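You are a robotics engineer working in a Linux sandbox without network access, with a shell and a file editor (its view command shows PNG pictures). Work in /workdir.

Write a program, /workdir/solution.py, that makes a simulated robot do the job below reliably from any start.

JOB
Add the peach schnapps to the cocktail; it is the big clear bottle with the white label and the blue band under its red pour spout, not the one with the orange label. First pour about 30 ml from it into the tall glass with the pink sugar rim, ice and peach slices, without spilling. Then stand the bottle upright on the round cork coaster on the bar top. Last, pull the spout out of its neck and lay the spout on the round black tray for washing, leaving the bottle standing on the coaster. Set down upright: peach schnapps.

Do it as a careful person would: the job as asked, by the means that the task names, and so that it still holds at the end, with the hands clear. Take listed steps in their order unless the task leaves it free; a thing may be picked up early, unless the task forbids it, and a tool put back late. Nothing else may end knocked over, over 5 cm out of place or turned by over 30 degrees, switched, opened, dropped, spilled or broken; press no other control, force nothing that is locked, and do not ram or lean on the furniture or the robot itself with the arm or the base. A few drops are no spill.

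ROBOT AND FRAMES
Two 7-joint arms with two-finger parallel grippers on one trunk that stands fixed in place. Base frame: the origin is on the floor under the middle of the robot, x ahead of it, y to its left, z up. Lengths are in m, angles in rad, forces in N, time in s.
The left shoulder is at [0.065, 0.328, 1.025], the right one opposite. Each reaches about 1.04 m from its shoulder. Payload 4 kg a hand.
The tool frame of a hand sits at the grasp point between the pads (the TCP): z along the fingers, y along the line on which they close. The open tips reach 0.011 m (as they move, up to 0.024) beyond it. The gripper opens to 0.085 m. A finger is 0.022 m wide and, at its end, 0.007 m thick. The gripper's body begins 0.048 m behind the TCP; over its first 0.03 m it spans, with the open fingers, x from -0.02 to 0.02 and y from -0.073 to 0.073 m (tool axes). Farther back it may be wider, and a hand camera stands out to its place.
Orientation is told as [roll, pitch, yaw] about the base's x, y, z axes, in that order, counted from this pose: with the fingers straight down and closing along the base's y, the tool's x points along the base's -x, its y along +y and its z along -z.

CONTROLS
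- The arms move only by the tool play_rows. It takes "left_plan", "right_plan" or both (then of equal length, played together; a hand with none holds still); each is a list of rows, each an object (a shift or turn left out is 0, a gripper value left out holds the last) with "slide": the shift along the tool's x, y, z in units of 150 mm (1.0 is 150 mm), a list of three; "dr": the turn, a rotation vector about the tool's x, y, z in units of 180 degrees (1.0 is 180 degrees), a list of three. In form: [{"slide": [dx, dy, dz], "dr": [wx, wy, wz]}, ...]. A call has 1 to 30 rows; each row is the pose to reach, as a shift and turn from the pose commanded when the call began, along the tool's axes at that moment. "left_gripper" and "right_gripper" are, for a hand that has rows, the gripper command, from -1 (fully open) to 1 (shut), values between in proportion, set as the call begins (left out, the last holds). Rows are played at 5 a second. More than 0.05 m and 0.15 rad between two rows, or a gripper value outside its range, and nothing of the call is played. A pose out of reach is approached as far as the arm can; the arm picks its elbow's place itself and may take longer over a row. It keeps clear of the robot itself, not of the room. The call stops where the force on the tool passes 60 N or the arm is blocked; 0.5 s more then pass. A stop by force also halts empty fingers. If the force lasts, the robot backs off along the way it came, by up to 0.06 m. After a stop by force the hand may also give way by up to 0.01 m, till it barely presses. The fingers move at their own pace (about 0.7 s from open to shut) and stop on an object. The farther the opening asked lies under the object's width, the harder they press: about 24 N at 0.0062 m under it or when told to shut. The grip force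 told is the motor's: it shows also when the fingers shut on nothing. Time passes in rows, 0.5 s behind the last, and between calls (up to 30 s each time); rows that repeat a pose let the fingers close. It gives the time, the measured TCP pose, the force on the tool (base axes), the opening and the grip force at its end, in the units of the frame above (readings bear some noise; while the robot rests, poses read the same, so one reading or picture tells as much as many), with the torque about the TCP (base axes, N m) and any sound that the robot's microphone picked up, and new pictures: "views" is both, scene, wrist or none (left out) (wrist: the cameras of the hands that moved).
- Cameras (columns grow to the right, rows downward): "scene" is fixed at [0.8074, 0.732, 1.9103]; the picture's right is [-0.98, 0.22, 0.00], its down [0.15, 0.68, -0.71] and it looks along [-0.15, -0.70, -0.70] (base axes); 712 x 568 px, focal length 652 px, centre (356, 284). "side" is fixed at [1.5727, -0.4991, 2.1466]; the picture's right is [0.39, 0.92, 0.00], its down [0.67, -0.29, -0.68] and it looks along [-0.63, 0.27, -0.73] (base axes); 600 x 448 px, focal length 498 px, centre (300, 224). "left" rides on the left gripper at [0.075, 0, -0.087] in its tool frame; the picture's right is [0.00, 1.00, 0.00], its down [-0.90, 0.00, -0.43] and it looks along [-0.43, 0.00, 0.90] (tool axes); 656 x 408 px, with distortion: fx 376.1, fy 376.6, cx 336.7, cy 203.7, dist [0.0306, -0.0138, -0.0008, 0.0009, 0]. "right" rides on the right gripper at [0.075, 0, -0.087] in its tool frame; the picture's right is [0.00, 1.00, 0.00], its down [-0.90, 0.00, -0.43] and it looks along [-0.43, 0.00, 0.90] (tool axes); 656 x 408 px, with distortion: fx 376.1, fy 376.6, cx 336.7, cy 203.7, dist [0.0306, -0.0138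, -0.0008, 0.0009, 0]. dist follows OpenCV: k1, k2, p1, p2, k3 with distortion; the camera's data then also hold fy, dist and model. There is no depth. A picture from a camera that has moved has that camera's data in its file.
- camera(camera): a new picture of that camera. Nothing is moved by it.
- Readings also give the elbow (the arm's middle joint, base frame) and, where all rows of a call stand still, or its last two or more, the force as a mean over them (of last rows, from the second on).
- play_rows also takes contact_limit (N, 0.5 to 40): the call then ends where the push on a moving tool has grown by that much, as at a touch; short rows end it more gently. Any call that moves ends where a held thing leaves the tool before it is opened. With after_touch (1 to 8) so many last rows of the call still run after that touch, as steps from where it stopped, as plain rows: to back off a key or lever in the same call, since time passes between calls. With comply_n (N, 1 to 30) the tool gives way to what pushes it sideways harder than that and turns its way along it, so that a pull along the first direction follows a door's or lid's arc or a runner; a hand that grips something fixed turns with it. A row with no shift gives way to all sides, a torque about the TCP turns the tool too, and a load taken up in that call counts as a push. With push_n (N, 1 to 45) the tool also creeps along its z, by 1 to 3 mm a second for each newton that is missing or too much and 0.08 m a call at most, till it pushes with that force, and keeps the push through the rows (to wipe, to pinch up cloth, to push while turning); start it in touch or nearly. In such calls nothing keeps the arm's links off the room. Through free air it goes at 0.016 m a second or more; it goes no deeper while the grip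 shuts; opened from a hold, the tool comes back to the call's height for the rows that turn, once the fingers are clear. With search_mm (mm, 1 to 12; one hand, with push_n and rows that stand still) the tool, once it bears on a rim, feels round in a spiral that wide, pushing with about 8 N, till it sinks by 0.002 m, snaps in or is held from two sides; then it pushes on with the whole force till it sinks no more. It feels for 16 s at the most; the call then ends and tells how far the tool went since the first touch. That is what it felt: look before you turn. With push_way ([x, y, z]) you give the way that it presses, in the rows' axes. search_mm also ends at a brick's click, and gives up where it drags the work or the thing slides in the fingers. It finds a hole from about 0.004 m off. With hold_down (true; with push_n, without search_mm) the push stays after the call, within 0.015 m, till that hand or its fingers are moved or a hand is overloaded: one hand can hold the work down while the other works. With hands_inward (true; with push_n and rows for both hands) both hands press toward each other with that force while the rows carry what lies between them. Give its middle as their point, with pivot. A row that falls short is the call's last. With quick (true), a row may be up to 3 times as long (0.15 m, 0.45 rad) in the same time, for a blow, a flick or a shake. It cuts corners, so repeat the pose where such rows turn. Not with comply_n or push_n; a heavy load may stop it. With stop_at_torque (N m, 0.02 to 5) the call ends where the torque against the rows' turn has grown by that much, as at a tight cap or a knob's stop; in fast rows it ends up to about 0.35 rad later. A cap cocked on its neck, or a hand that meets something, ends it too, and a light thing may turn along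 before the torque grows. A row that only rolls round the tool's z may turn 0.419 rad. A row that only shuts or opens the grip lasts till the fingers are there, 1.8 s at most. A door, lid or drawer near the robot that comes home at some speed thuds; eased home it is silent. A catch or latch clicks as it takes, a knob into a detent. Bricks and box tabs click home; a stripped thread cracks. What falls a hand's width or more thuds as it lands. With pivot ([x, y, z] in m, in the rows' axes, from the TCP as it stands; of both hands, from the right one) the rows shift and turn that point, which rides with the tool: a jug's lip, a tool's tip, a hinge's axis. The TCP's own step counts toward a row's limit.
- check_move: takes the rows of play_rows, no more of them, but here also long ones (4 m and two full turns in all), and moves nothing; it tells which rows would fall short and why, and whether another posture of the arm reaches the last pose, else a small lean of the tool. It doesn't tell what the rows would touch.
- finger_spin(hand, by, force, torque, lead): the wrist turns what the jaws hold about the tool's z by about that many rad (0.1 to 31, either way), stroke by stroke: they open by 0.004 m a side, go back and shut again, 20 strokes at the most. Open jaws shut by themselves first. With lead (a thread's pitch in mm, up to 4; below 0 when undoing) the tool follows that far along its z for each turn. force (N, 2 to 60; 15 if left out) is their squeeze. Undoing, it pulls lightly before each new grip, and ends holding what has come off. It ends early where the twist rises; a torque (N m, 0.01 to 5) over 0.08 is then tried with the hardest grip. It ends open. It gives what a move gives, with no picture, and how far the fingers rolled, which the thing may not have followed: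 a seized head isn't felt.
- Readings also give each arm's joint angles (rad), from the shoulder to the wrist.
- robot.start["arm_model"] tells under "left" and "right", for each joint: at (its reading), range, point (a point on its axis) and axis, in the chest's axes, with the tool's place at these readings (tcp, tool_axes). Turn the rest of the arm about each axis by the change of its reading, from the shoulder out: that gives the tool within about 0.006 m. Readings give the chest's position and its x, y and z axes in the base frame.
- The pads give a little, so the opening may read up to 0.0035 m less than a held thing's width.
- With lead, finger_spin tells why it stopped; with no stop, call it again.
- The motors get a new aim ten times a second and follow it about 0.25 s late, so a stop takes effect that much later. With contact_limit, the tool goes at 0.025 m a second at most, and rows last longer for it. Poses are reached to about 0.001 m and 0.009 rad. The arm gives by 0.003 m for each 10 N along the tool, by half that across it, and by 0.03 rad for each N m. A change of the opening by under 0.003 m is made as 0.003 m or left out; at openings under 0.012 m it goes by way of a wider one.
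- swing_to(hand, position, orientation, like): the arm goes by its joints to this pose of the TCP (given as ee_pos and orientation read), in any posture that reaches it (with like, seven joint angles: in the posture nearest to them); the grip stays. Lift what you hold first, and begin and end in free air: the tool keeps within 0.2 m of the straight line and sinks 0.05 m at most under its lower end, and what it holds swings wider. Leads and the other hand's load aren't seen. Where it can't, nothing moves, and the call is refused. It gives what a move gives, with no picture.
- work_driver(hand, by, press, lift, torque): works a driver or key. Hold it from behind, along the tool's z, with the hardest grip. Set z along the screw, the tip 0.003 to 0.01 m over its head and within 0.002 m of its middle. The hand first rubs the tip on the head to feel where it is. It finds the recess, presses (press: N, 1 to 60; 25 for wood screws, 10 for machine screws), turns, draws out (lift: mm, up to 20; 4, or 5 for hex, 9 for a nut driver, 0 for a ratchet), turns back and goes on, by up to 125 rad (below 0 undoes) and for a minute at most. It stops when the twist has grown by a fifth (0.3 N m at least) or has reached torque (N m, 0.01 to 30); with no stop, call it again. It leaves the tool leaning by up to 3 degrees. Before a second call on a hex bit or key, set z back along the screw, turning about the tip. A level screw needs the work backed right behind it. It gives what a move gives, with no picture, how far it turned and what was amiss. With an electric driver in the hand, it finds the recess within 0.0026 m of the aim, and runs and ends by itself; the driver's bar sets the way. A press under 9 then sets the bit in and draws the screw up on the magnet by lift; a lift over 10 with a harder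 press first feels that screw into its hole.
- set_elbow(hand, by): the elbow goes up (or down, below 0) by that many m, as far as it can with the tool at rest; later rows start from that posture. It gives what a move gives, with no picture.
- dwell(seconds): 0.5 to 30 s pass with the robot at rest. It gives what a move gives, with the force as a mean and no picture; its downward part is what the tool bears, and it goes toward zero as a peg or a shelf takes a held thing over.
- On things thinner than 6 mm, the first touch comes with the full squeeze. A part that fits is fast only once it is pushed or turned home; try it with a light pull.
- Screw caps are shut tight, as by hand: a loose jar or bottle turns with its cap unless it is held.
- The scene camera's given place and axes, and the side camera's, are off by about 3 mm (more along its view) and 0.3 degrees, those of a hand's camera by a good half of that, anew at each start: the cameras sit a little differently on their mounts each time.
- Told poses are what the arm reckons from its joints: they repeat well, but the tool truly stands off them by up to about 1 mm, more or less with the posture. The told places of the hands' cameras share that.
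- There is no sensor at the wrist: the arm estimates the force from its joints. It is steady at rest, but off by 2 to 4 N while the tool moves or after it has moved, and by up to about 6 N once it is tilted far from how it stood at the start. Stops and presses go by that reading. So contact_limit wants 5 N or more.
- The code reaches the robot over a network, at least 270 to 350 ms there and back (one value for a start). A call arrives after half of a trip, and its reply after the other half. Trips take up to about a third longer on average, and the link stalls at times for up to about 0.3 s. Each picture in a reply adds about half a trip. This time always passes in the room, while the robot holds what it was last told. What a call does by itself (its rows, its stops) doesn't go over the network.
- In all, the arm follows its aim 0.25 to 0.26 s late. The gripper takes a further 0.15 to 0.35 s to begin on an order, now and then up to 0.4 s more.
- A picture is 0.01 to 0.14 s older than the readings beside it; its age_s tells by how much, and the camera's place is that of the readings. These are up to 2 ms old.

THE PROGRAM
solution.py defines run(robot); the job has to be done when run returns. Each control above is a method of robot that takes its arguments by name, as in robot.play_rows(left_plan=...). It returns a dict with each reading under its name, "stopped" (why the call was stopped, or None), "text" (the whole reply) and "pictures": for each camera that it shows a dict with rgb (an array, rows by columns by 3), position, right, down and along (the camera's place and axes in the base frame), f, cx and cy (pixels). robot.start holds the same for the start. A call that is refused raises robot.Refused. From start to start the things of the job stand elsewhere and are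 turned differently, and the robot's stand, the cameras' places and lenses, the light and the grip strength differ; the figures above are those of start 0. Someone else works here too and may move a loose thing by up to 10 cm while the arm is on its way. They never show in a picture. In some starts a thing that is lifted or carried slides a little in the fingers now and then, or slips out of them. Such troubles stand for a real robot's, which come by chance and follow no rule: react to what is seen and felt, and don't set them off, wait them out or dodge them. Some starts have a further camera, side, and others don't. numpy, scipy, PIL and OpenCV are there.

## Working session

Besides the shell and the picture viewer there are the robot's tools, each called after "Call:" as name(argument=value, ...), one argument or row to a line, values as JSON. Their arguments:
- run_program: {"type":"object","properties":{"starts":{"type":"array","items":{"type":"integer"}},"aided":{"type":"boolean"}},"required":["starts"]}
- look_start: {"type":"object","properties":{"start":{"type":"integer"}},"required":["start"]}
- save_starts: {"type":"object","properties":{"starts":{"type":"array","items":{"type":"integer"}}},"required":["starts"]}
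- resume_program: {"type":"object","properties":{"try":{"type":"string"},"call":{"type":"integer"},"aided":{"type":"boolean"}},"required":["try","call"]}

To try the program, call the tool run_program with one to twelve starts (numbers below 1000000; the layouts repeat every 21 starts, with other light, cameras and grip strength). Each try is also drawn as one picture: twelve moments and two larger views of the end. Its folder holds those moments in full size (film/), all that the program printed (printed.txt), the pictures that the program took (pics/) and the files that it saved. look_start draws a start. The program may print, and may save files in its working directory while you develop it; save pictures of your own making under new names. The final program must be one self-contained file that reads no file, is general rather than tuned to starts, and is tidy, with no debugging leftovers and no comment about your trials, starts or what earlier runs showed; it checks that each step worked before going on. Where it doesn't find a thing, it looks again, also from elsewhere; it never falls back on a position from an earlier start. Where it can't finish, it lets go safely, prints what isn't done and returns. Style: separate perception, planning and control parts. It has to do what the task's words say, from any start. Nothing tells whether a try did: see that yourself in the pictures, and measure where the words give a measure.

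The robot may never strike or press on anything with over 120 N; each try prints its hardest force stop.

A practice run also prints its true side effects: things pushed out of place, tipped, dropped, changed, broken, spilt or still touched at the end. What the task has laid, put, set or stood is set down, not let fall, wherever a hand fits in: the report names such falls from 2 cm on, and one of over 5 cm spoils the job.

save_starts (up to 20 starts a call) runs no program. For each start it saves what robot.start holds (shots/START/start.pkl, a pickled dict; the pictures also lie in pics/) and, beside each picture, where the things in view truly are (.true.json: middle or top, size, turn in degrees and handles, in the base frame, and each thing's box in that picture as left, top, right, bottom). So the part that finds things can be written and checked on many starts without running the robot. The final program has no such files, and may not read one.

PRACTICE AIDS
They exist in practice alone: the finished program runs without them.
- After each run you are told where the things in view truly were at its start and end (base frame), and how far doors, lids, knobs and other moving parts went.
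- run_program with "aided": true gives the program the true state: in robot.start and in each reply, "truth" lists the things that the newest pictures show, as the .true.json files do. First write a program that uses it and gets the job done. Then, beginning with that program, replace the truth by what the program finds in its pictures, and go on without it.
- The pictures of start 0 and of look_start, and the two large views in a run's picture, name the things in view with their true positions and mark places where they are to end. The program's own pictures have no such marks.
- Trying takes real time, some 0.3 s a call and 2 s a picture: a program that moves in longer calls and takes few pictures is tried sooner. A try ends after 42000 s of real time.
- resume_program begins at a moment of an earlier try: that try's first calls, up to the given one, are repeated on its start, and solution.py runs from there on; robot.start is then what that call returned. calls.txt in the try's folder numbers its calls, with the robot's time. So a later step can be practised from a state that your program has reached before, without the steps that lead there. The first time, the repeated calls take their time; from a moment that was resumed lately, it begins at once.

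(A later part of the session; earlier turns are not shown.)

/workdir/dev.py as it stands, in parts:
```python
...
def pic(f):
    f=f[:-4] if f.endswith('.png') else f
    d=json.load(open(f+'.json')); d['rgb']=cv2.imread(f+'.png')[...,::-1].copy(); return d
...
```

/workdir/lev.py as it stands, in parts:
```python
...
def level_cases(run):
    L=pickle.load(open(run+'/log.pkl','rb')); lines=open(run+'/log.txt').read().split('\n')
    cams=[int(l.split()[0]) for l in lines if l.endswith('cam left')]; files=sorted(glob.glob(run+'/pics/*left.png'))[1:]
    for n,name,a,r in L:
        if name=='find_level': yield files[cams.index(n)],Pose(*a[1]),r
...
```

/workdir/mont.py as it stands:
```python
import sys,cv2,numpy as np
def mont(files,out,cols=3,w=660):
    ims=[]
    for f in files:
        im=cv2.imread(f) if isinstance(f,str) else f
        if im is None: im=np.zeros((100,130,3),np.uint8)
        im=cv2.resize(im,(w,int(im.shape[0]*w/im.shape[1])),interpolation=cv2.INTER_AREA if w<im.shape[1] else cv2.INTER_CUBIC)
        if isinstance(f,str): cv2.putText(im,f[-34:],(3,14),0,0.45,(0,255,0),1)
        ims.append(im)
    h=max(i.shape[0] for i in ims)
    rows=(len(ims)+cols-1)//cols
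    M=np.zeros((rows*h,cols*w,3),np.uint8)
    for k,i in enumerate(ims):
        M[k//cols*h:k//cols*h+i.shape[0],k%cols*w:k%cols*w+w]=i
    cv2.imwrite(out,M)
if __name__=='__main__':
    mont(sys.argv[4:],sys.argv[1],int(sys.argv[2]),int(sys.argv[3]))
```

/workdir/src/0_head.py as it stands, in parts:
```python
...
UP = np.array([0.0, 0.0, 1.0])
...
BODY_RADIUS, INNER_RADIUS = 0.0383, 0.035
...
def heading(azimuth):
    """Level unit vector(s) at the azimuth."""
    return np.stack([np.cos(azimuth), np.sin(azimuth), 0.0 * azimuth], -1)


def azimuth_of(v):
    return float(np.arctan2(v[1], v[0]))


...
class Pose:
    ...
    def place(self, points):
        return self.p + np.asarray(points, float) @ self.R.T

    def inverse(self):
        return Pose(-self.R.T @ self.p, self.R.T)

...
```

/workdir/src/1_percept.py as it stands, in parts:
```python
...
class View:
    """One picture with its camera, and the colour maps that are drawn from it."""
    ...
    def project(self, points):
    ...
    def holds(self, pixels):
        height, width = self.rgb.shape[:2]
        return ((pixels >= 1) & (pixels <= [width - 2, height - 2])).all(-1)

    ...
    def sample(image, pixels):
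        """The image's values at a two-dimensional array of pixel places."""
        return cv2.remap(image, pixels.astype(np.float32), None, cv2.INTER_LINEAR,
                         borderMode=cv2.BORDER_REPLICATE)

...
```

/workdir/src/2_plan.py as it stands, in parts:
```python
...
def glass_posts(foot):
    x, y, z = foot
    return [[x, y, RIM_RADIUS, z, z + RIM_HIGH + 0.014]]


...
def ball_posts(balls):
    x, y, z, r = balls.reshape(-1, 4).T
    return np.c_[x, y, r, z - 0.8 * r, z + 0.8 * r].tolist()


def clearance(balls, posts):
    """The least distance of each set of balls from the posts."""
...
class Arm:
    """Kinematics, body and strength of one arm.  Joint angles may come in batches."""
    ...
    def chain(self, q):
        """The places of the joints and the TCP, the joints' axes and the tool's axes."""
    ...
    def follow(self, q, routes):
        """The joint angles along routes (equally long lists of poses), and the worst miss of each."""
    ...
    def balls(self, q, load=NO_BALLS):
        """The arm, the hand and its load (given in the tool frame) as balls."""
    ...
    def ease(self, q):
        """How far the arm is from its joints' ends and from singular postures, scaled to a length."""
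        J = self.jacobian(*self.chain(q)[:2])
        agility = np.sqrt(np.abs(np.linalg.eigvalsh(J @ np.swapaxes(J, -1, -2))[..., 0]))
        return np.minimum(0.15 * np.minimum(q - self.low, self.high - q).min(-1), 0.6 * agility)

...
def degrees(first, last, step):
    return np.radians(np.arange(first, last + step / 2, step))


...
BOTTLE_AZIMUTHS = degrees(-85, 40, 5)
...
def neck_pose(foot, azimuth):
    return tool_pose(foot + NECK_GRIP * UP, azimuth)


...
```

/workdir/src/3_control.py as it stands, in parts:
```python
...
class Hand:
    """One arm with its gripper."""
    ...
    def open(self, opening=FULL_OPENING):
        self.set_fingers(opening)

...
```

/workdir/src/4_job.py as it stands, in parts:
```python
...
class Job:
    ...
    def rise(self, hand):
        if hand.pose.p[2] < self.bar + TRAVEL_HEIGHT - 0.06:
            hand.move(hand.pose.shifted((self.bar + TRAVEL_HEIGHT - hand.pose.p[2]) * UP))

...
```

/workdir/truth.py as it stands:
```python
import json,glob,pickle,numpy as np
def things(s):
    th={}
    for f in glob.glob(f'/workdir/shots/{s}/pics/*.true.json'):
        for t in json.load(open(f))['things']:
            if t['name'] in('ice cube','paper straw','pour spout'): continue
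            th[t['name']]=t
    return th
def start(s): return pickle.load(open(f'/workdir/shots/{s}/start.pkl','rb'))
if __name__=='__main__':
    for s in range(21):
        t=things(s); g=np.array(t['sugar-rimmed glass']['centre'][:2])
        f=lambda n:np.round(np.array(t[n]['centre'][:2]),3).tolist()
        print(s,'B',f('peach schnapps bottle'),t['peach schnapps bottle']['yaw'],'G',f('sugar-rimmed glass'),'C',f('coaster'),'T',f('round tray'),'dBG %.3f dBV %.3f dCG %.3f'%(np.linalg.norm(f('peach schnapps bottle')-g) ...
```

```bash
cd /workdir && ls runs/012_start42 runs/012_start42/film | head -30 | tr '\n' ' '; echo; sed -n 41,56p runs/012_start42/calls.txt | cut -c1-400; sed -n 76,100p runs/012_start42/log.txt | sed -E 's/ q \[[^]]*\]//' | cut -c1-150; grep -h "stopped in row" runs/012_start4[3-9]/log.txt | sed -E 's/ q \[[^]]*\]//' | cut -c1-130
```

```text
runs/012_start42: calls.txt film film.png log.pkl log.txt pics printed.txt solution.py  runs/012_start42/film: 00_0s.png 01_25s.png 02_39s.png 03_56s.png 04_74s.png 05_88s.png 06_108s.png 07_126s.png 08_152s.png 09_182s.png 10_203s.png 11_234s.png 
41 81.1 s set_elbow
42 82.5 s play_rows
43 83.5 s play_rows
44 84.8 s play_rows
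45 85.8 s play_rows
46 86.1 s camera
47 87.6 s play_rows
48 88.6 s play_rows
49 90.0 s play_rows
50 92.4 s play_rows
51 94.9 s play_rows
52 96.5 s play_rows
53 98.2 s play_rows
54 99.8 s play_rows
55 102.8 s play_rows
56 104.4 s play_rows
56 play_ r 3 t 104.4 [0.4369, -0.2621, 1.3836] e 1.4152 F [-2.0, 0.0, -2.1] o 0.0852 0.1   
57 swing l 0 t 107.2 [0.4657, -0.0026, 1.4073] e 1.416 F [-3.1, 0.6, -4.7] o 0.0852 0.1  [-1.37, 0.38, -2.22, 1.85, -0.17, -0.04, 0.47] 
58 play_ l 1 t 108.3 [0.4665, -0.0026, 1.4064] e 1.4178 F [-3.2, -1.1, -3.9] o 0.0852 0.1   
59 play_ l 5 t 110.8 [0.4665, -0.0016, 1.241] e 1.4002 F [-4.0, -0.1, -5.3] o 0.0852 0.1   
60 cam left
61 cam right
  > find_round glass [0.6939, -0.0112, 0.9471]
  > track_bottle [0.5422, -0.0935, 0.9465] 36
62 play_ l 5 t 113.9 [0.5092, -0.0557, 1.1987] e 1.383 F [-5.5, 2.0, -5.8] o 0.0852 0.0   
63 cam left
64 cam right
  > find_round glass [0.6931, -0.0087, 0.9471]
  > track_bottle [0.5421, -0.093, 0.9465] 39
65 play_ l 3 t 116.5 [0.5424, -0.0924, 1.2001] e 1.372 F [-4.4, -0.3, -4.3] o 0.0852 0.1   
66 cam left
67 cam right
  > find_round glass [0.6916, -0.0096, 0.9471]
  > track_bottle [0.5419, -0.0932, 0.9464] 45
  > plan_stroke [-40.0, -40.0]
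68 play_ l 2 t 119.6 [0.5416, -0.0933, 1.1991] e 1.3909 F [-4.5, 0.1, -3.7] o 0.0852 0.2   
69 play_ l 27 t 125.8 [0.5414, -0.0929, 1.0674] e 1.2988 F [-3.8, 0.5, -4.3] o 0.0852 0.1   
70 play_ l 4 t 128.0 [0.5419, -0.0924, 1.0678] e 1.298 F [-3.8, 3.1, -3.6] o 0.0753 22.3   
71 dwell l 0 t 129.9 [0.5419, -0.0924, 1.0678] e 1.298 F [-3.6, 2.8, -4.1] o 0.0753 22.8   
72 cam left
  > find_level 0.1142
61 play_ l 6 t 130.4 [0.5001, 0.0159, 1.0761] e 1.341 F [-3.0, 0.6, -4.1] o 0.0755 34.7 stopped in row 3 (left hand): the force on
87 play_ r 10 t 179.9 [0.8527, -0.1431, 0.9759] e 1.2651 F [-2.2, -0.2, 2.0] o 0.0292 36.6 stopped in row 8 (right hand): the forc
49 play_ l 6 t 108.6 [0.613, 0.1676, 1.0755] e 1.3059 F [2.8, 0.1, -6.1] o 0.0757 38.4 stopped in row 5 (left hand): the force on 
74 play_ r 10 t 161.2 [0.9527, -0.0696, 0.9764] e 1.2219 F [-0.2, -1.9, -0.8] o 0.0296 38.5 stopped in row 9 (right hand): the for
55 play_ l 7 t 123.0 [0.5205, -0.0705, 1.0757] e 1.3632 F [-1.0, -1.2, -9.2] o 0.0765 32.7 stopped in row 6 (left hand): the force
80 play_ r 10 t 175.4 [0.9224, -0.1467, 0.9727] e 1.255 F [0.3, 2.1, 0.8] o 0.0295 32.9 stopped in row 10 (right hand): the force 
54 play_ l 7 t 112.8 [0.463, 0.144, 1.0736] e 1.2853 F [-4.2, 8.7, -12.5] o 0.0749 40.4 stopped in row 6 (left hand): the force on
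79 play_ r 11 t 162.8 [0.855, -0.0965, 0.9731] e 1.2732 F [0.5, -0.7, 2.4] o 0.0294 44.7 stopped in row 9 (right hand): the force 
53 play_ l 6 t 111.4 [0.4848, 0.1565, 1.0744] e 1.197 F [0.9, 0.6, -5.5] o 0.0743 32.6 stopped in row 4 (left hand): the force on 
79 play_ r 10 t 163.7 [0.9077, -0.0611, 0.9759] e 1.2457 F [0.8, -0.5, 2.1] o 0.0299 32.6 stopped in row 8 (right hand): the force
80 play_ l 7 t 153.4 [0.5337, 0.1862, 1.0758] e 1.3091 F [-0.1, 2.2, -7.2] o 0.0749 25.0 stopped in row 5 (left hand): the force o
106 play_ r 10 t 201.6 [0.8859, -0.105, 0.9888] e 1.2851 F [0.0, 1.7, 3.5] o 0.0296 27.0 stopped in row 6 (right hand): the force 
55 play_ l 6 t 118.9 [0.5414, 0.1593, 1.0756] e 1.2379 F [-2.7, -0.1, -10.2] o 0.0759 40.5 stopped in row 5 (left hand): the force
81 play_ r 11 t 168.4 [0.9395, -0.0463, 0.9792] e 1.2199 F [-0.6, 1.3, 4.5] o 0.0297 40.6 stopped in row 8 (right hand): the force
```

```bash
cd /workdir && cat lev.py && cat dev.py && ls runs/012_start43/pics | tr '\n' ' '
```

```text
exec(open('dev.py').read())
import pickle
def level_cases(run):
    L=pickle.load(open(run+'/log.pkl','rb')); lines=open(run+'/log.txt').read().split('\n')
    cams=[int(l.split()[0]) for l in lines if l.endswith('cam left')]; files=sorted(glob.glob(run+'/pics/*left.png'))[1:]
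    for n,name,a,r in L:
        if name=='find_level': yield files[cams.index(n)],Pose(*a[1]),r
def unwrap(v,B,r=.035):
    az=azimuth_of(B.inverse().place(v.eye))+np.pi; th=az+np.radians(np.arange(70,-70.1,-1)); z=np.arange(.18,.07,-.00025)
    return v.sample(v.rgb,v.project(B.place(r*heading(th)[None]+z[:,None,None]*UP))),z
if __name__=='__main__':
    ims=[]
    for run in sys.argv[1:]:
        for f,B,r in level_cases(run):
            im,z=unwrap(View(pic(f)),B); R,G,Bl=cv2.split(im+4); t=np.log(G*Bl/R/R)/2
            t=np.clip((t-np.median(t))*900+128,0,255)
            a=np.hstack([np.clip(im[...,::-1]*1.4,0,255),np.dstack([t]*3)]).astype(np.uint8).copy()
            for k in range(0,440,40): a[k,:5]=(0,255,0)
            ims.append(a)
    mont(ims,'tmp/a.png',6,282)
import sys,time,json,glob
src=''.join(open(f).read() for f in sorted(glob.glob('/workdir/src/[0-9]*.py')))
exec(src)
from truth import things,start
from mont import mont
np.set_printoptions(precision=3,suppress=True,linewidth=200)
def pic(f):
    f=f[:-4] if f.endswith('.png') else f
    d=json.load(open(f+'.json')); d['rgb']=cv2.imread(f+'.png')[...,::-1].copy(); return d
def draw(view,pose,outline,im=None,k=1):
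    im=cv2.resize(view.rgb.astype(np.uint8)[...,::-1],None,fx=k,fy=k,interpolation=cv2.INTER_CUBIC) if im is None else im
    for c,p,n in outline(pose.inverse().place(view.eye)):
        for u in view.project(pose.place(p)): cv2.circle(im,tuple(np.round((u+.5)*k-.5).astype(int).tolist()),1,(0,255,0),-1)
    return im
000_left.json 000_left.png 000_right.json 000_right.png 000_scene.json 000_scene.png 000_side.json 000_side.png 010_left.json 010_left.png 011_right.json 011_right.png 012_scene.json 012_scene.png 018_left.json 018_left.png 019_right.json 019_right.png 022_left.json 022_left.png 023_right.json 023_right.png 025_left.json 025_left.png 026_right.json 026_right.png 033_left.json 033_left.png 034_right.json 034_right.png 042_left.json 042_left.png 043_right.json 043_right.png 050_left.json 050_left.png 053_right.json 053_right.png 055_right.json 055_right.png 060_right.json 060_right.png 063_right.json 063_right.png 068_right.json 068_right.png 070_left.json 070_left.png 075_right.json 075_right.png 080_right.json 080_right.png 087_right.json 087_right.png 093_right.json 093_right.png 104_left.json 104_left.png 107_left.json 107_left.png 114_right.json 114_right.png 115_left.json 115_left.png 
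```

```bash
cd /workdir && python3 lev.py runs/012_start43 runs/012_start44 runs/012_start45 runs/012_start47 runs/012_start48 runs/012_start50 && python3 mont.py tmp/b.png 2 656 runs/012_start43/pics/050_left.png runs/012_start43/pics/070_left.png
```

```text
(no output)
```

View /workdir/tmp/a.png

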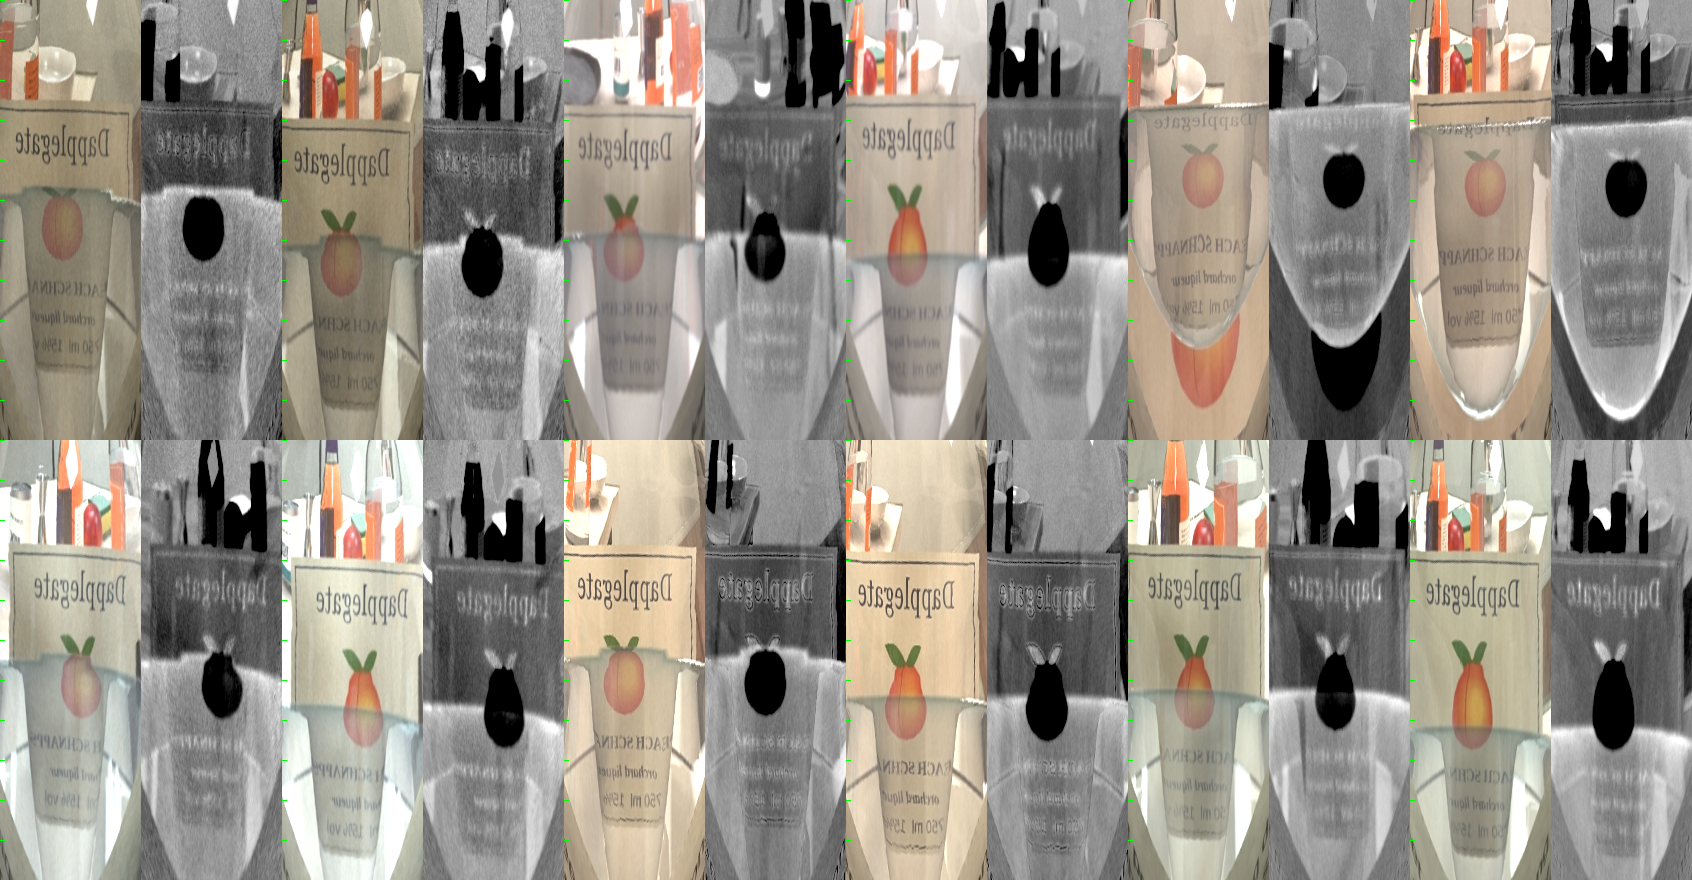

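View /workdir/tmp/b.png

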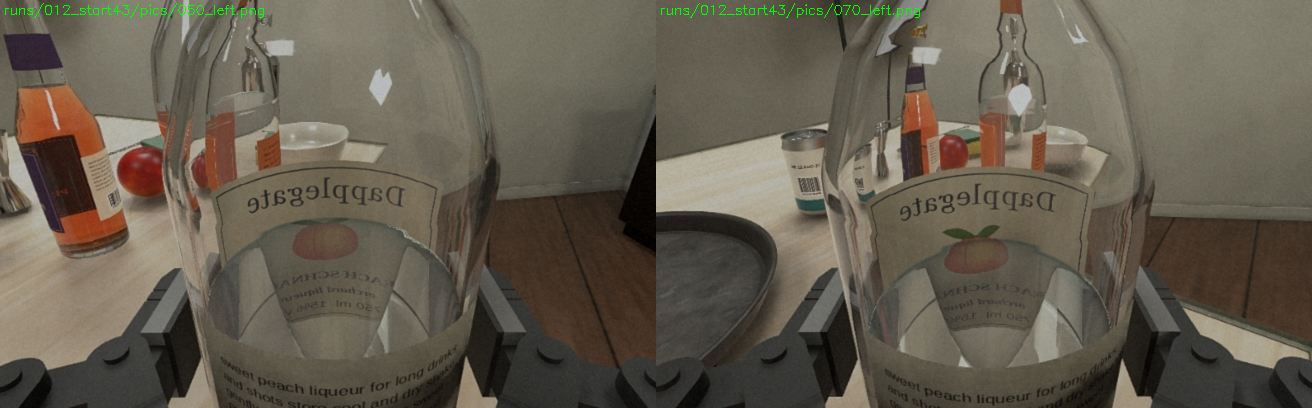

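```bash
cd /workdir
sed -n 9,75p runs/012_start48/log.txt | grep -v "cam " | grep -v "round glass" | sed -E 's/ q \[[^]]*\]//' | cut -c1-110; for s in 43 44 45 46 47 49 50 51; do echo -n "$s: "; grep -E "find_bottle|track_bottle" runs/012_start$s/log.txt | sed -E 's/.*\[([^,]*), ([^,]*),.*\] (.*)/\1,\2,\3/' | tr '\n' ' '; echo; done
```

```text
  > find_bottle [0.4962, 0.0271, 0.9465] 59
  > find_other_bottle [0.7119, -0.37, 0.9465]
  > find_round coaster [0.538, 0.173, 0.9465]
  > find_round tray [0.9641, -0.0205, 0.9465]
10 play_ r 5 t 39.2 [0.384, -0.1338, 1.3822] e 1.4091 F [1.1, 0.7, 2.7] o 0.0851 0.1   
11 swing l 0 t 43.1 [0.4411, 0.1451, 1.4058] e 1.426 F [0.9, -0.6, -0.7] o 0.0851 0.1  [-1.45, 0.79, -2.16, 1.
12 set_e l 0 t 46.0 [0.441, 0.1452, 1.407] e 1.3298 F [1.4, 0.5, -0.5] o 0.0851 0.1   
13 play_ l 3 t 47.5 [0.4853, 0.1563, 1.406] e 1.2869 F [-1.0, -1.2, -0.8] o 0.0851 0.0   
14 play_ l 5 t 49.5 [0.4842, 0.1573, 1.2387] e 1.1941 F [0.2, -2.2, -1.7] o 0.0851 0.0   
  > track_bottle [0.4963, 0.0276, 0.9456] 63
17 play_ l 5 t 52.5 [0.491, 0.077, 1.1992] e 1.1761 F [0.0, -0.2, -0.3] o 0.0851 0.0   
  > track_bottle [0.4962, 0.0273, 0.945] 64
20 play_ l 3 t 55.0 [0.497, 0.0275, 1.1985] e 1.18 F [-2.3, -1.3, -1.2] o 0.0851 0.1   
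  > track_bottle [0.4962, 0.0272, 0.9452] 65
23 set_e l 0 t 59.0 [0.4967, 0.0278, 1.1986] e 1.3008 F [-0.2, -2.7, -0.1] o 0.0851 0.2   
  > plan_stroke [-75.0, -85.0]
24 play_ l 2 t 60.3 [0.4957, 0.0272, 1.1974] e 1.2898 F [1.9, -0.2, 1.0] o 0.0851 0.1   
25 play_ l 4 t 62.8 [0.4957, 0.0271, 1.1975] e 1.2898 F [2.3, -0.2, 1.2] o 0.0304 26.9   
26 play_ l 3 t 64.9 [0.4962, 0.0269, 1.1977] e 1.2989 F [-1.3, -0.9, -1.8] o 0.0301 26.7   
27 play_ l 4 t 68.1 [0.4967, 0.027, 1.198] e 1.2971 F [-2.7, -0.4, -0.9] o 0.0851 0.0   
  > track_bottle [0.497, 0.0271, 0.9453] 56
  > plan_stroke [-75.0, -85.0]
30 play_ l 2 t 70.6 [0.4967, 0.0272, 1.1978] e 1.2819 F [-2.8, 0.4, -1.5] o 0.0851 0.1   
31 play_ l 4 t 73.0 [0.4963, 0.0267, 1.1984] e 1.2819 F [-3.7, -0.2, -1.2] o 0.0304 26.9   
32 play_ l 3 t 74.4 [0.4981, 0.0281, 1.1987] e 1.2967 F [1.3, 0.7, -1.2] o 0.0304 26.9   
33 play_ l 4 t 76.9 [0.4979, 0.0277, 1.1989] e 1.2967 F [0.7, 0.3, -1.6] o 0.0851 0.0   
  > track_bottle [0.4999, 0.0289, 0.9451] 51
  > plan_stroke [-75.0, -85.0]
36 play_ l 2 t 79.5 [0.4995, 0.0289, 1.1977] e 1.2749 F [0.2, -1.7, -1.7] o 0.0851 0.1   
37 play_ l 4 t 81.9 [0.4995, 0.029, 1.1978] e 1.2749 F [-1.0, -1.6, -1.8] o 0.0307 26.7   
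38 play_ l 3 t 83.3 [0.5002, 0.0279, 1.1978] e 1.2899 F [0.6, -0.1, -0.8] o 0.0307 26.6   
39 play_ l 4 t 86.0 [0.5, 0.0287, 1.1979] e 1.2891 F [0.0, -0.5, -0.3] o 0.0851 0.0   
  > track_bottle [0.5009, 0.0279, 0.9451] 43
  > plan_stroke [-75.0, -85.0]
42 play_ l 2 t 88.4 [0.5003, 0.0278, 1.1977] e 1.2671 F [-1.7, -1.1, -1.6] o 0.0851 0.0   
43 play_ l 4 t 90.8 [0.5005, 0.0277, 1.1978] e 1.2661 F [-2.5, -0.4, -1.2] o 0.0301 27.2   
44 play_ l 3 t 92.2 [0.501, 0.028, 1.1982] e 1.2889 F [1.5, -0.1, -0.8] o 0.0301 26.9   
45 play_ l 4 t 94.7 [0.501, 0.0275, 1.1984] e 1.2889 F [0.5, 0.0, -0.1] o 0.0851 0.0   
  > track_bottle [0.5031, 0.0279, 0.9451] 40
  > plan_stroke [-75.0, -85.0]
48 play_ l 2 t 97.1 [0.5034, 0.0287, 1.1982] e 1.265 F [0.0, 0.4, -0.7] o 0.0851 0.0   
49 play_ l 4 t 99.5 [0.5028, 0.0286, 1.1985] e 1.2641 F [-0.6, 0.1, -0.1] o 0.0304 26.6   
50 play_ l 3 t 101.0 [0.5046, 0.0286, 1.1989] e 1.2879 F [3.3, -1.3, 1.6] o 0.0304 26.9   
51 play_ l 4 t 103.4 [0.5033, 0.0277, 1.1974] e 1.2871 F [1.2, -1.6, -1.2] o 0.0848 0.0   
  > track_bottle [0.5062, 0.0291, 0.9456] 10
  > plan_stroke [-85.0, -85.0]
43: 0.5569,-0.2704,-109 0.5566,-0.2687,-120 0.5563,-0.2684,-119 0.5562,-0.2684,-118 0.5562,-0.2684,-118 0.5586,-0.2669,-10 0.56,-0.2656,15 
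44: 0.505,-0.0932,78 0.5051,-0.093,78 0.5053,-0.0934,78 0.5052,-0.0938,77 
45: 0.6078,-0.2947,-70 0.6068,-0.2941,-70 0.6068,-0.2941,-66 0.6065,-0.2942,-62 0.6051,-0.2965,10 
46: 0.5336,-0.2595,-32 0.5335,-0.2588,-29 0.5333,-0.259,-25 0.5333,-0.2586,-42 0.5333,-0.2586,-42 0.5327,-0.2591,56 
47: 0.6217,-0.1017,-8 0.622,-0.1025,-10 0.6222,-0.1027,-4 0.6227,-0.1034,0 0.6249,-0.1011,43 
49: 0.5883,-0.1945,-54 0.588,-0.1936,-47 0.5873,-0.1931,-60 0.5867,-0.1927,-62 0.5845,-0.1957,43 0.5845,-0.1957,43 
50: 0.6175,-0.2054,52 0.6174,-0.2061,57 0.6175,-0.2066,57 0.6181,-0.2069,57 
51: 0.6687,-0.223,-78 0.668,-0.2224,-73 0.6679,-0.2224,-68 0.6678,-0.2225,-65 0.6672,-0.2226,4 0.6665,-0.2217,47 
```

```bash
cd /workdir && cat fake.py && cat fk.sh && grep -E "^(10|23|24) " runs/012_start48/log.txt | cut -c1-160
```

```text
"""kinematic stand-in for the robot, to test planning on all layouts"""
exec(open('dev.py').read())
class Fake:
    class Refused(Exception): pass
    def __init__(s,n,jit=0,seed=0):
        st=start(n); s.start=st; s.st={k:v for k,v in st.items() if k!='pictures'}; t=things(n); rg=np.random.default_rng(seed)
        ch=Pose(np.array(st['chest position']),np.array(st['chest axes']).T)
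        s.A={h:Arm(st['arm_model'][h],ch) for h in('left','right')}; s.q={h:np.array(st[h+'_joint angles']) for h in s.A}
        g=lambda n:np.r_[t[n]['centre'][:2],0.945]
        s.pl={'glass':g('sugar-rimmed glass'),'coaster':g('coaster'),'tray':g('round tray')}; s.V=g('peach vodka bottle'); G=s.pl['glass'].copy()
        s.B=upright(g('peach schnapps bottle'),np.radians(t['peach schnapps bottle']['yaw'])); s.held=None; s.t=0; s.log=[]
        if jit:
            k=['B','glass','coaster','tray'][seed%4]
            while True:
                d=heading(rg.uniform(0,7))*rg.uniform(.05,.1); p=(s.B.p if k=='B' else s.pl[k])+d
                rad={'B':.04,'glass':.04,'coaster':.05,'tray':.175}; oth=[(s.B.p,.04,'B'),(s.V,.04,'V')]+[(v,rad[m],m) for m,v in s.pl.items()]
                if all(level_distance(p,o)>r+rad[k]+.01 for o,r,m in oth if m!=k) and p[0]>.38: break
            if k=='B': s.B=s.B.shifted(d)
            else: s.pl[k]=p
        s.clutter=[[*(G[:2]+o),r,.945,h] for o,r,h in(((.186,.247),.04,1.17),((.171,-.343),.028,1.175),((.261,-.263),.033,1.05),((.091,.422),.094,1.07))]
        s.worst={}; s.sync()
    def pose(s,h): p,a,R=s.A[h].chain(s.q[h]); return Pose(p[7],R)
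    def sync(s):
        for h in s.A:
            P=s.pose(h); s.st[h+'_ee_pos']=P.p; s.st[h+'_joint angles']=s.q[h]; s.st[h+'_elbow']=s.A[h].chain(s.q[h])[0][3]
            with warnings.catch_warnings():
                warnings.simplefilter('ignore'); s.st[h+'_orientation']=Rotation.from_matrix(P.R@TOOL_DOWN).as_euler('xyz')
        if s.held: s.B=s.pose('left')*s.held
        return dict(s.st)
    def note(s,h):
        b=s.A[h].balls(s.q[h]); o='left' if h=='right' else 'right'
        for k,v in (('clut',clearance(b,s.clutter)),('GV',clearance(b,glass_posts(s.pl['glass'])+bottle_posts(s.V))),('arm',clearance(b,ball_posts(s.A[o].balls(s.q[o])))),('elb'+h[0],s.A[h].chain(s.q[h])[0][3,2]-1.08),('ease'+h[0],s.A[h].ease(s.q[h]))):
            if s.stage!='surv' and v<s.worst.get(k,(9,))[0]: s.worst[k]=(round(float(v),3),s.stage)
    def play_rows(s,**kw):
        h='left' if 'left_plan' in kw else 'right'; P=s.pose(h); rows=kw[h+'_plan']; assert 1<=len(rows)<=30; last=P; stop=None
        for r in rows:
            T=P*Pose(np.array(r['slide'])*.15,Rotation.from_rotvec(np.array(r['dr'])*np.pi).as_matrix())
            assert np.linalg.norm(T.p-last.p)<=.05 and np.linalg.norm(last.turn_to(T))<=.15,'row'; last=T
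            s.q[h]=s.A[h].solve(s.q[h][None],T.p[None],T.R[None],6)[0][0]; s.t+=.2; s.note(h); s.sync()
            if 'contact_limit' in kw and ((h=='left' and s.held and s.B.p[2]<.951) or (h=='right' and T.p[2]<.975)): stop='touch'; break
        g=kw.get(h+'_gripper'); s.t+=.8
        if g is not None:
            w=(1-g)/2*.085
            if h=='left':
                s.held=None
                if g>.9: s.held=s.pose(h).inverse()*s.B; w=.029 if s.pose(h).p[2]>1.15 else .0764; s.log.append('%s%d'%('n' if w<.05 else 'b',np.degrees(azimuth_of(s.pose(h).R[:,2]))))
            elif g>.9: w=.03; s.log.append('F%d'%s.A[h].lifting_strength(s.q[h]))
            elif g>-.9: s.log.append('pitch%d'%np.degrees(np.arcsin(-s.pose(h).R[2,2])))
            s.st[h+'_opening']=w
        return dict(s.sync(),stopped=stop)
    def swing_to(s,hand,position,orientation,like):
        R=Rotation.from_euler('xyz',orientation).as_matrix()@TOOL_DOWN; q,m=s.A[hand].solve(np.array([like]),np.array([position]),R[None],40)
        assert m<.003; s.q[hand]=q[0]; s.t+=10; return dict(s.sync(),stopped=None)
    def set_elbow(s,hand,by):
        A=s.A[hand]; P=s.pose(hand); z=lambda q:A.chain(q)[0][3,2]; goal=z(s.q[hand])+by
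        for _ in range(100):
            q=s.q[hand]; n=np.linalg.svd(A.jacobian(*A.chain(q)[:2]))[2][-1]; n=n*np.sign(z(q+.01*n)-z(q))*np.sign(by)
            q2=A.solve((q+.05*n)[None],P.p[None],P.R[None])[0][0]
            if (z(q2)-z(q))*np.sign(by)<2e-4 or (z(q)-goal)*by>0: break
            s.q[hand]=q2
        s.t+=2; return dict(s.sync(),stopped=None)
    def camera(s,camera): s.t+=.4; return {'pictures':{camera:None}}
    def dwell(s,seconds): return s.sync()
View=lambda p:None
find_bottle=lambda *a,**k:F.B
track_bottle=lambda *a,**k:F.B
find_round=lambda t,*a,**k:F.pl[t.name]
find_other_bottle=lambda *a:F.V
fit_held_bottle=lambda v,tool,ih:F.held
shows_band=lambda *a:False
find_level=lambda *a:0.13
_pp=plan_pour
def plan_pour(*a):
    r=_pp(*a); F.log.append('p%d'%np.degrees(r[0].azimuth)); return r
band_stands_at=lambda *a:True
find_lying_spout=lambda v,f,near,w:upright(near)
_n=[0]
def find_level(*a):
    _n[0]+=1; return 0.13 if _n[0]%2 else 0.122
def play(n,jit):
    global F
    F=Fake(n%21,jit,n); job=Job(F); _n[0]=0
    try:
        F.stage='surv'; job.survey()
        while job.undone():
            step=job.undone()[0][1]; F.stage=step.__name__[:4]; step()
    except Setback as e: return f'FAIL {F.stage} {e}'
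    return 'ok'
if __name__=='__main__':
  jit=int(sys.argv[1])
  for n in (map(int,sys.argv[2:]) if sys.argv[2:] else range(21)):
    t0=time.time(); res=play(n,jit)
    print(n,res,' '.join(F.log),{k:v for k,v in F.worst.items() if v[0]<(.012 if k[:4]=='ease' else .025)},'T%d cpu%d'%(F.t,time.time()-t0),flush=True)
export OMP_NUM_THREADS=1; j=$1; o=${2:-0}
python3 fake.py $j $(seq $o $((o+10))) > tmp/f1 2>&1 & python3 fake.py $j $(seq $((o+11)) $((o+20))) > tmp/f2 2>&1; wait; cat tmp/f1 tmp/f2
10 play_ r 5 t 39.2 [0.384, -0.1338, 1.3822] q [-2.26, 0.43, -2.57, 1.6, -0.51, 1.01, 0.79] e 1.4091 F [1.1, 0.7, 2.7] o 0.0851 0.1   
23 set_e l 0 t 59.0 [0.4967, 0.0278, 1.1986] q [-0.79, 0.87, -1.35, 1.85, -1.1, 0.7, 2.12] e 1.3008 F [-0.2, -2.7, -0.1] o 0.0851 0.2   
24 play_ l 2 t 60.3 [0.4957, 0.0272, 1.1974] q [-0.86, 0.9, -1.5, 2.02, -1.44, 0.42, 2.46] e 1.2898 F [1.9, -0.2, 1.0] o 0.0851 0.1   
```

```bash
cd /workdir && cat > t8.py <<'E'
exec(open('dev.py').read())
st=start(6); ch=Pose(np.array(st['chest position']),np.array(st['chest axes']).T)
L=Arm(st['arm_model']['left'],ch); Rr=Arm(st['arm_model']['right'],ch)
print(L.low,L.high)
q=np.array([-0.79, 0.87, -1.35, 1.85, -1.1, 0.7, 2.12]); qr=np.array([-2.26, 0.43, -2.57, 1.6, -0.51, 1.01, 0.79])
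b=np.array([.4962,.0272,.945]); G=np.array([.694,-.012,.945])
for a in BOTTLE_AZIMUTHS[::2]:
    tr,m=L.follow(q,[[neck_pose(b,a)]]); e=tr[0]
    print(int(np.degrees(a)),e[-1],'ease %.3f'%L.ease(e).min(),'G %.3f'%clearance(L.balls(e),glass_posts(G)).min(),'arm %.3f'%clearance(L.balls(e),ball_posts(Rr.balls(qr))).min(),'el %.2f'%L.chain(e[-1])[0][3,2],'%.4f'%m[0])
E
python3 t8.py; grep -E "^(11|12|13|14) " runs/012_start48/log.txt | cut -c1-200
```

```text
[-3.054 -2.199 -3.054  0.035 -3.054 -2.042 -3.054] [3.054 2.199 3.054 2.531 3.054 2.042 3.054]
-85 [-0.788  0.874 -1.345  1.846 -1.092  0.704  2.123] ease 0.050 G 0.106 arm 0.224 el 1.30 0.0000
-75 [-0.863  0.916 -1.518  2.012 -1.412  0.403  2.432] ease 0.025 G 0.109 arm 0.220 el 1.29 0.0000
-65 [-0.886  0.781 -1.51   2.158 -2.141  0.446  3.043] ease 0.002 G 0.109 arm 0.217 el 1.33 0.0000
-55 [-0.823  0.457 -1.311  2.276 -2.438  0.734  3.054] ease 0.000 G 0.110 arm 0.211 el 1.41 0.0053
-45 [-0.613  0.232 -1.117  2.357 -2.761  0.864  3.054] ease 0.000 G 0.110 arm 0.205 el 1.44 0.0152
-35 [-0.217  0.113 -0.864  2.389 -3.054  0.885  3.054] ease 0.000 G 0.110 arm 0.180 el 1.44 0.0559
-25 [ 0.079  0.026 -0.756  2.432 -3.054  0.854  3.054] ease 0.000 G 0.110 arm 0.132 el 1.45 0.1992
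-14 [ 0.122 -0.056 -0.882  2.483 -3.054  0.818  3.054] ease 0.000 G 0.110 arm 0.129 el 1.44 0.3384
-5 [-0.571 -0.451 -1.435  2.531 -3.054  0.792  3.024] ease 0.000 G 0.111 arm 0.128 el 1.40 0.3518
5 [-1.088 -1.146 -1.315  2.033 -3.054 -0.045  2.12 ] ease 0.000 G 0.111 arm 0.128 el 1.19 0.3620
14 [-1.142 -1.216 -1.325  1.854 -3.054 -0.358  1.925] ease 0.000 G 0.111 arm 0.128 el 1.17 0.3698
25 [-1.218 -1.263 -1.344  1.673 -3.054 -0.643  1.879] ease 0.000 G 0.111 arm 0.120 el 1.15 0.3759
35 [-1.318 -1.295 -1.363  1.477 -3.054 -0.919  1.856] ease 0.000 G 0.110 arm 0.116 el 1.13 0.3860
11 swing l 0 t 43.1 [0.4411, 0.1451, 1.4058] q [-1.97, 0.32, -1.96, 1.77, -1.31, 1.11, 1.64] e 1.426 F [0.9, -0.6, -0.7] o 0.0851 0.1  [-1.45, 0.79, -2.16, 1.77, -0.43, 0.5, 1.03] 
12 set_e l 0 t 46.0 [0.441, 0.1452, 1.407] q [-1.47, 0.77, -2.15, 1.77, -0.49, 0.52, 1.07] e 1.3298 F [1.4, 0.5, -0.5] o 0.0851 0.1   
13 play_ l 3 t 47.5 [0.4853, 0.1563, 1.406] q [-1.04, 0.91, -1.88, 1.37, -0.38, 0.98, 1.13] e 1.2869 F [-1.0, -1.2, -0.8] o 0.0851 0.0   
14 play_ l 5 t 49.5 [0.4842, 0.1573, 1.2387] q [-1.09, 1.17, -1.79, 1.76, -0.29, 0.74, 1.38] e 1.1941 F [0.2, -2.2, -1.7] o 0.0851 0.0   
```

```bash
cd /workdir && cat > lev2.py <<'E'
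exec(open('lev.py').read().split("if __name__")[0])
def near(v,B):
    az=azimuth_of(B.inverse().place(v.eye)); th=az+np.radians(np.arange(-50,50.1,.4)); z=np.arange(.16,.11,-.00025)
    px=v.project(B.place(BODY_RADIUS*heading(th)[None]+z[:,None,None]*UP)); return v.sample(v.rgb,px)*v.holds(px)[...,None]
ims=[]
for run in sys.argv[1:]:
    for f,B,r in list(level_cases(run))[-2:]:
        v=View(pic(f)); im=near(v,B); ims.append(np.clip(im[...,::-1]*1.5,0,255).astype(np.uint8))
mont(ims,'tmp/a.png',6,251)
E
python3 lev2.py runs/012_start4[2-9] runs/012_start51; python3 - <<'E'
import re,glob,numpy as np
D=[]
for f in sorted(glob.glob('/workdir/runs/012*/log.txt')):
    prev=None;row=[]
    for l in open(f):
        m=re.match(r'\d+ (play_|set_e) l .* \[([^\]]*)\] q .* F \[([^\]]*)\] o (\S+)',l)
        if m and 0.07<float(m[4])<0.08:
            z=float(m[2].split(',')[2]); fz=float(m[3].split(',')[2])
            if 1.085<z<1.11: row.append(fz)
        elif m and row==[]: free=float(m[3].split(',')[2])
    print(f[-14:-8],free,row)
E
```

```text
tart42 -4.5 [-13.9, -16.1, -14.5, -1.7, 7.5, 15.0, 24.8, 11.2, -1.7, -10.0, -14.1, -13.8, -14.2, -13.0, -13.6, -13.3]
tart43 3.8 [-6.3, -6.4, -7.4, -6.2, -6.0, -5.7, -5.2]
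tart44 -2.5 [-9.7, -10.0, -10.7, -10.3, -10.6, -9.2, -9.2, -10.2]
tart45 1.0 [-11.1, -10.8, -10.7, -9.5, -9.8, -10.7, -11.3, -10.7]
tart46 -1.3 [-12.8, -13.1, -11.7, -14.0, -11.7, -12.3, -11.8, -12.8]
tart47 2.4 [-7.7, -8.8, -8.4, -8.9, -7.0, -8.0]
tart48 -2.4 [-9.2, -10.4, -9.3, -9.5, -12.3, -10.0, -9.5, -10.2]
tart49 -0.1 [-13.7, -13.7, -12.1, -11.5, -11.6, -11.6, -13.2, -11.5]
tart50 2.1 [-4.7, -5.4, -5.7, -5.1, -6.8, -4.4, -6.8, -6.8]
tart51 1.4 [-10.2, -11.1, -11.9, -11.6, -10.3, -11.9, -9.5]
```

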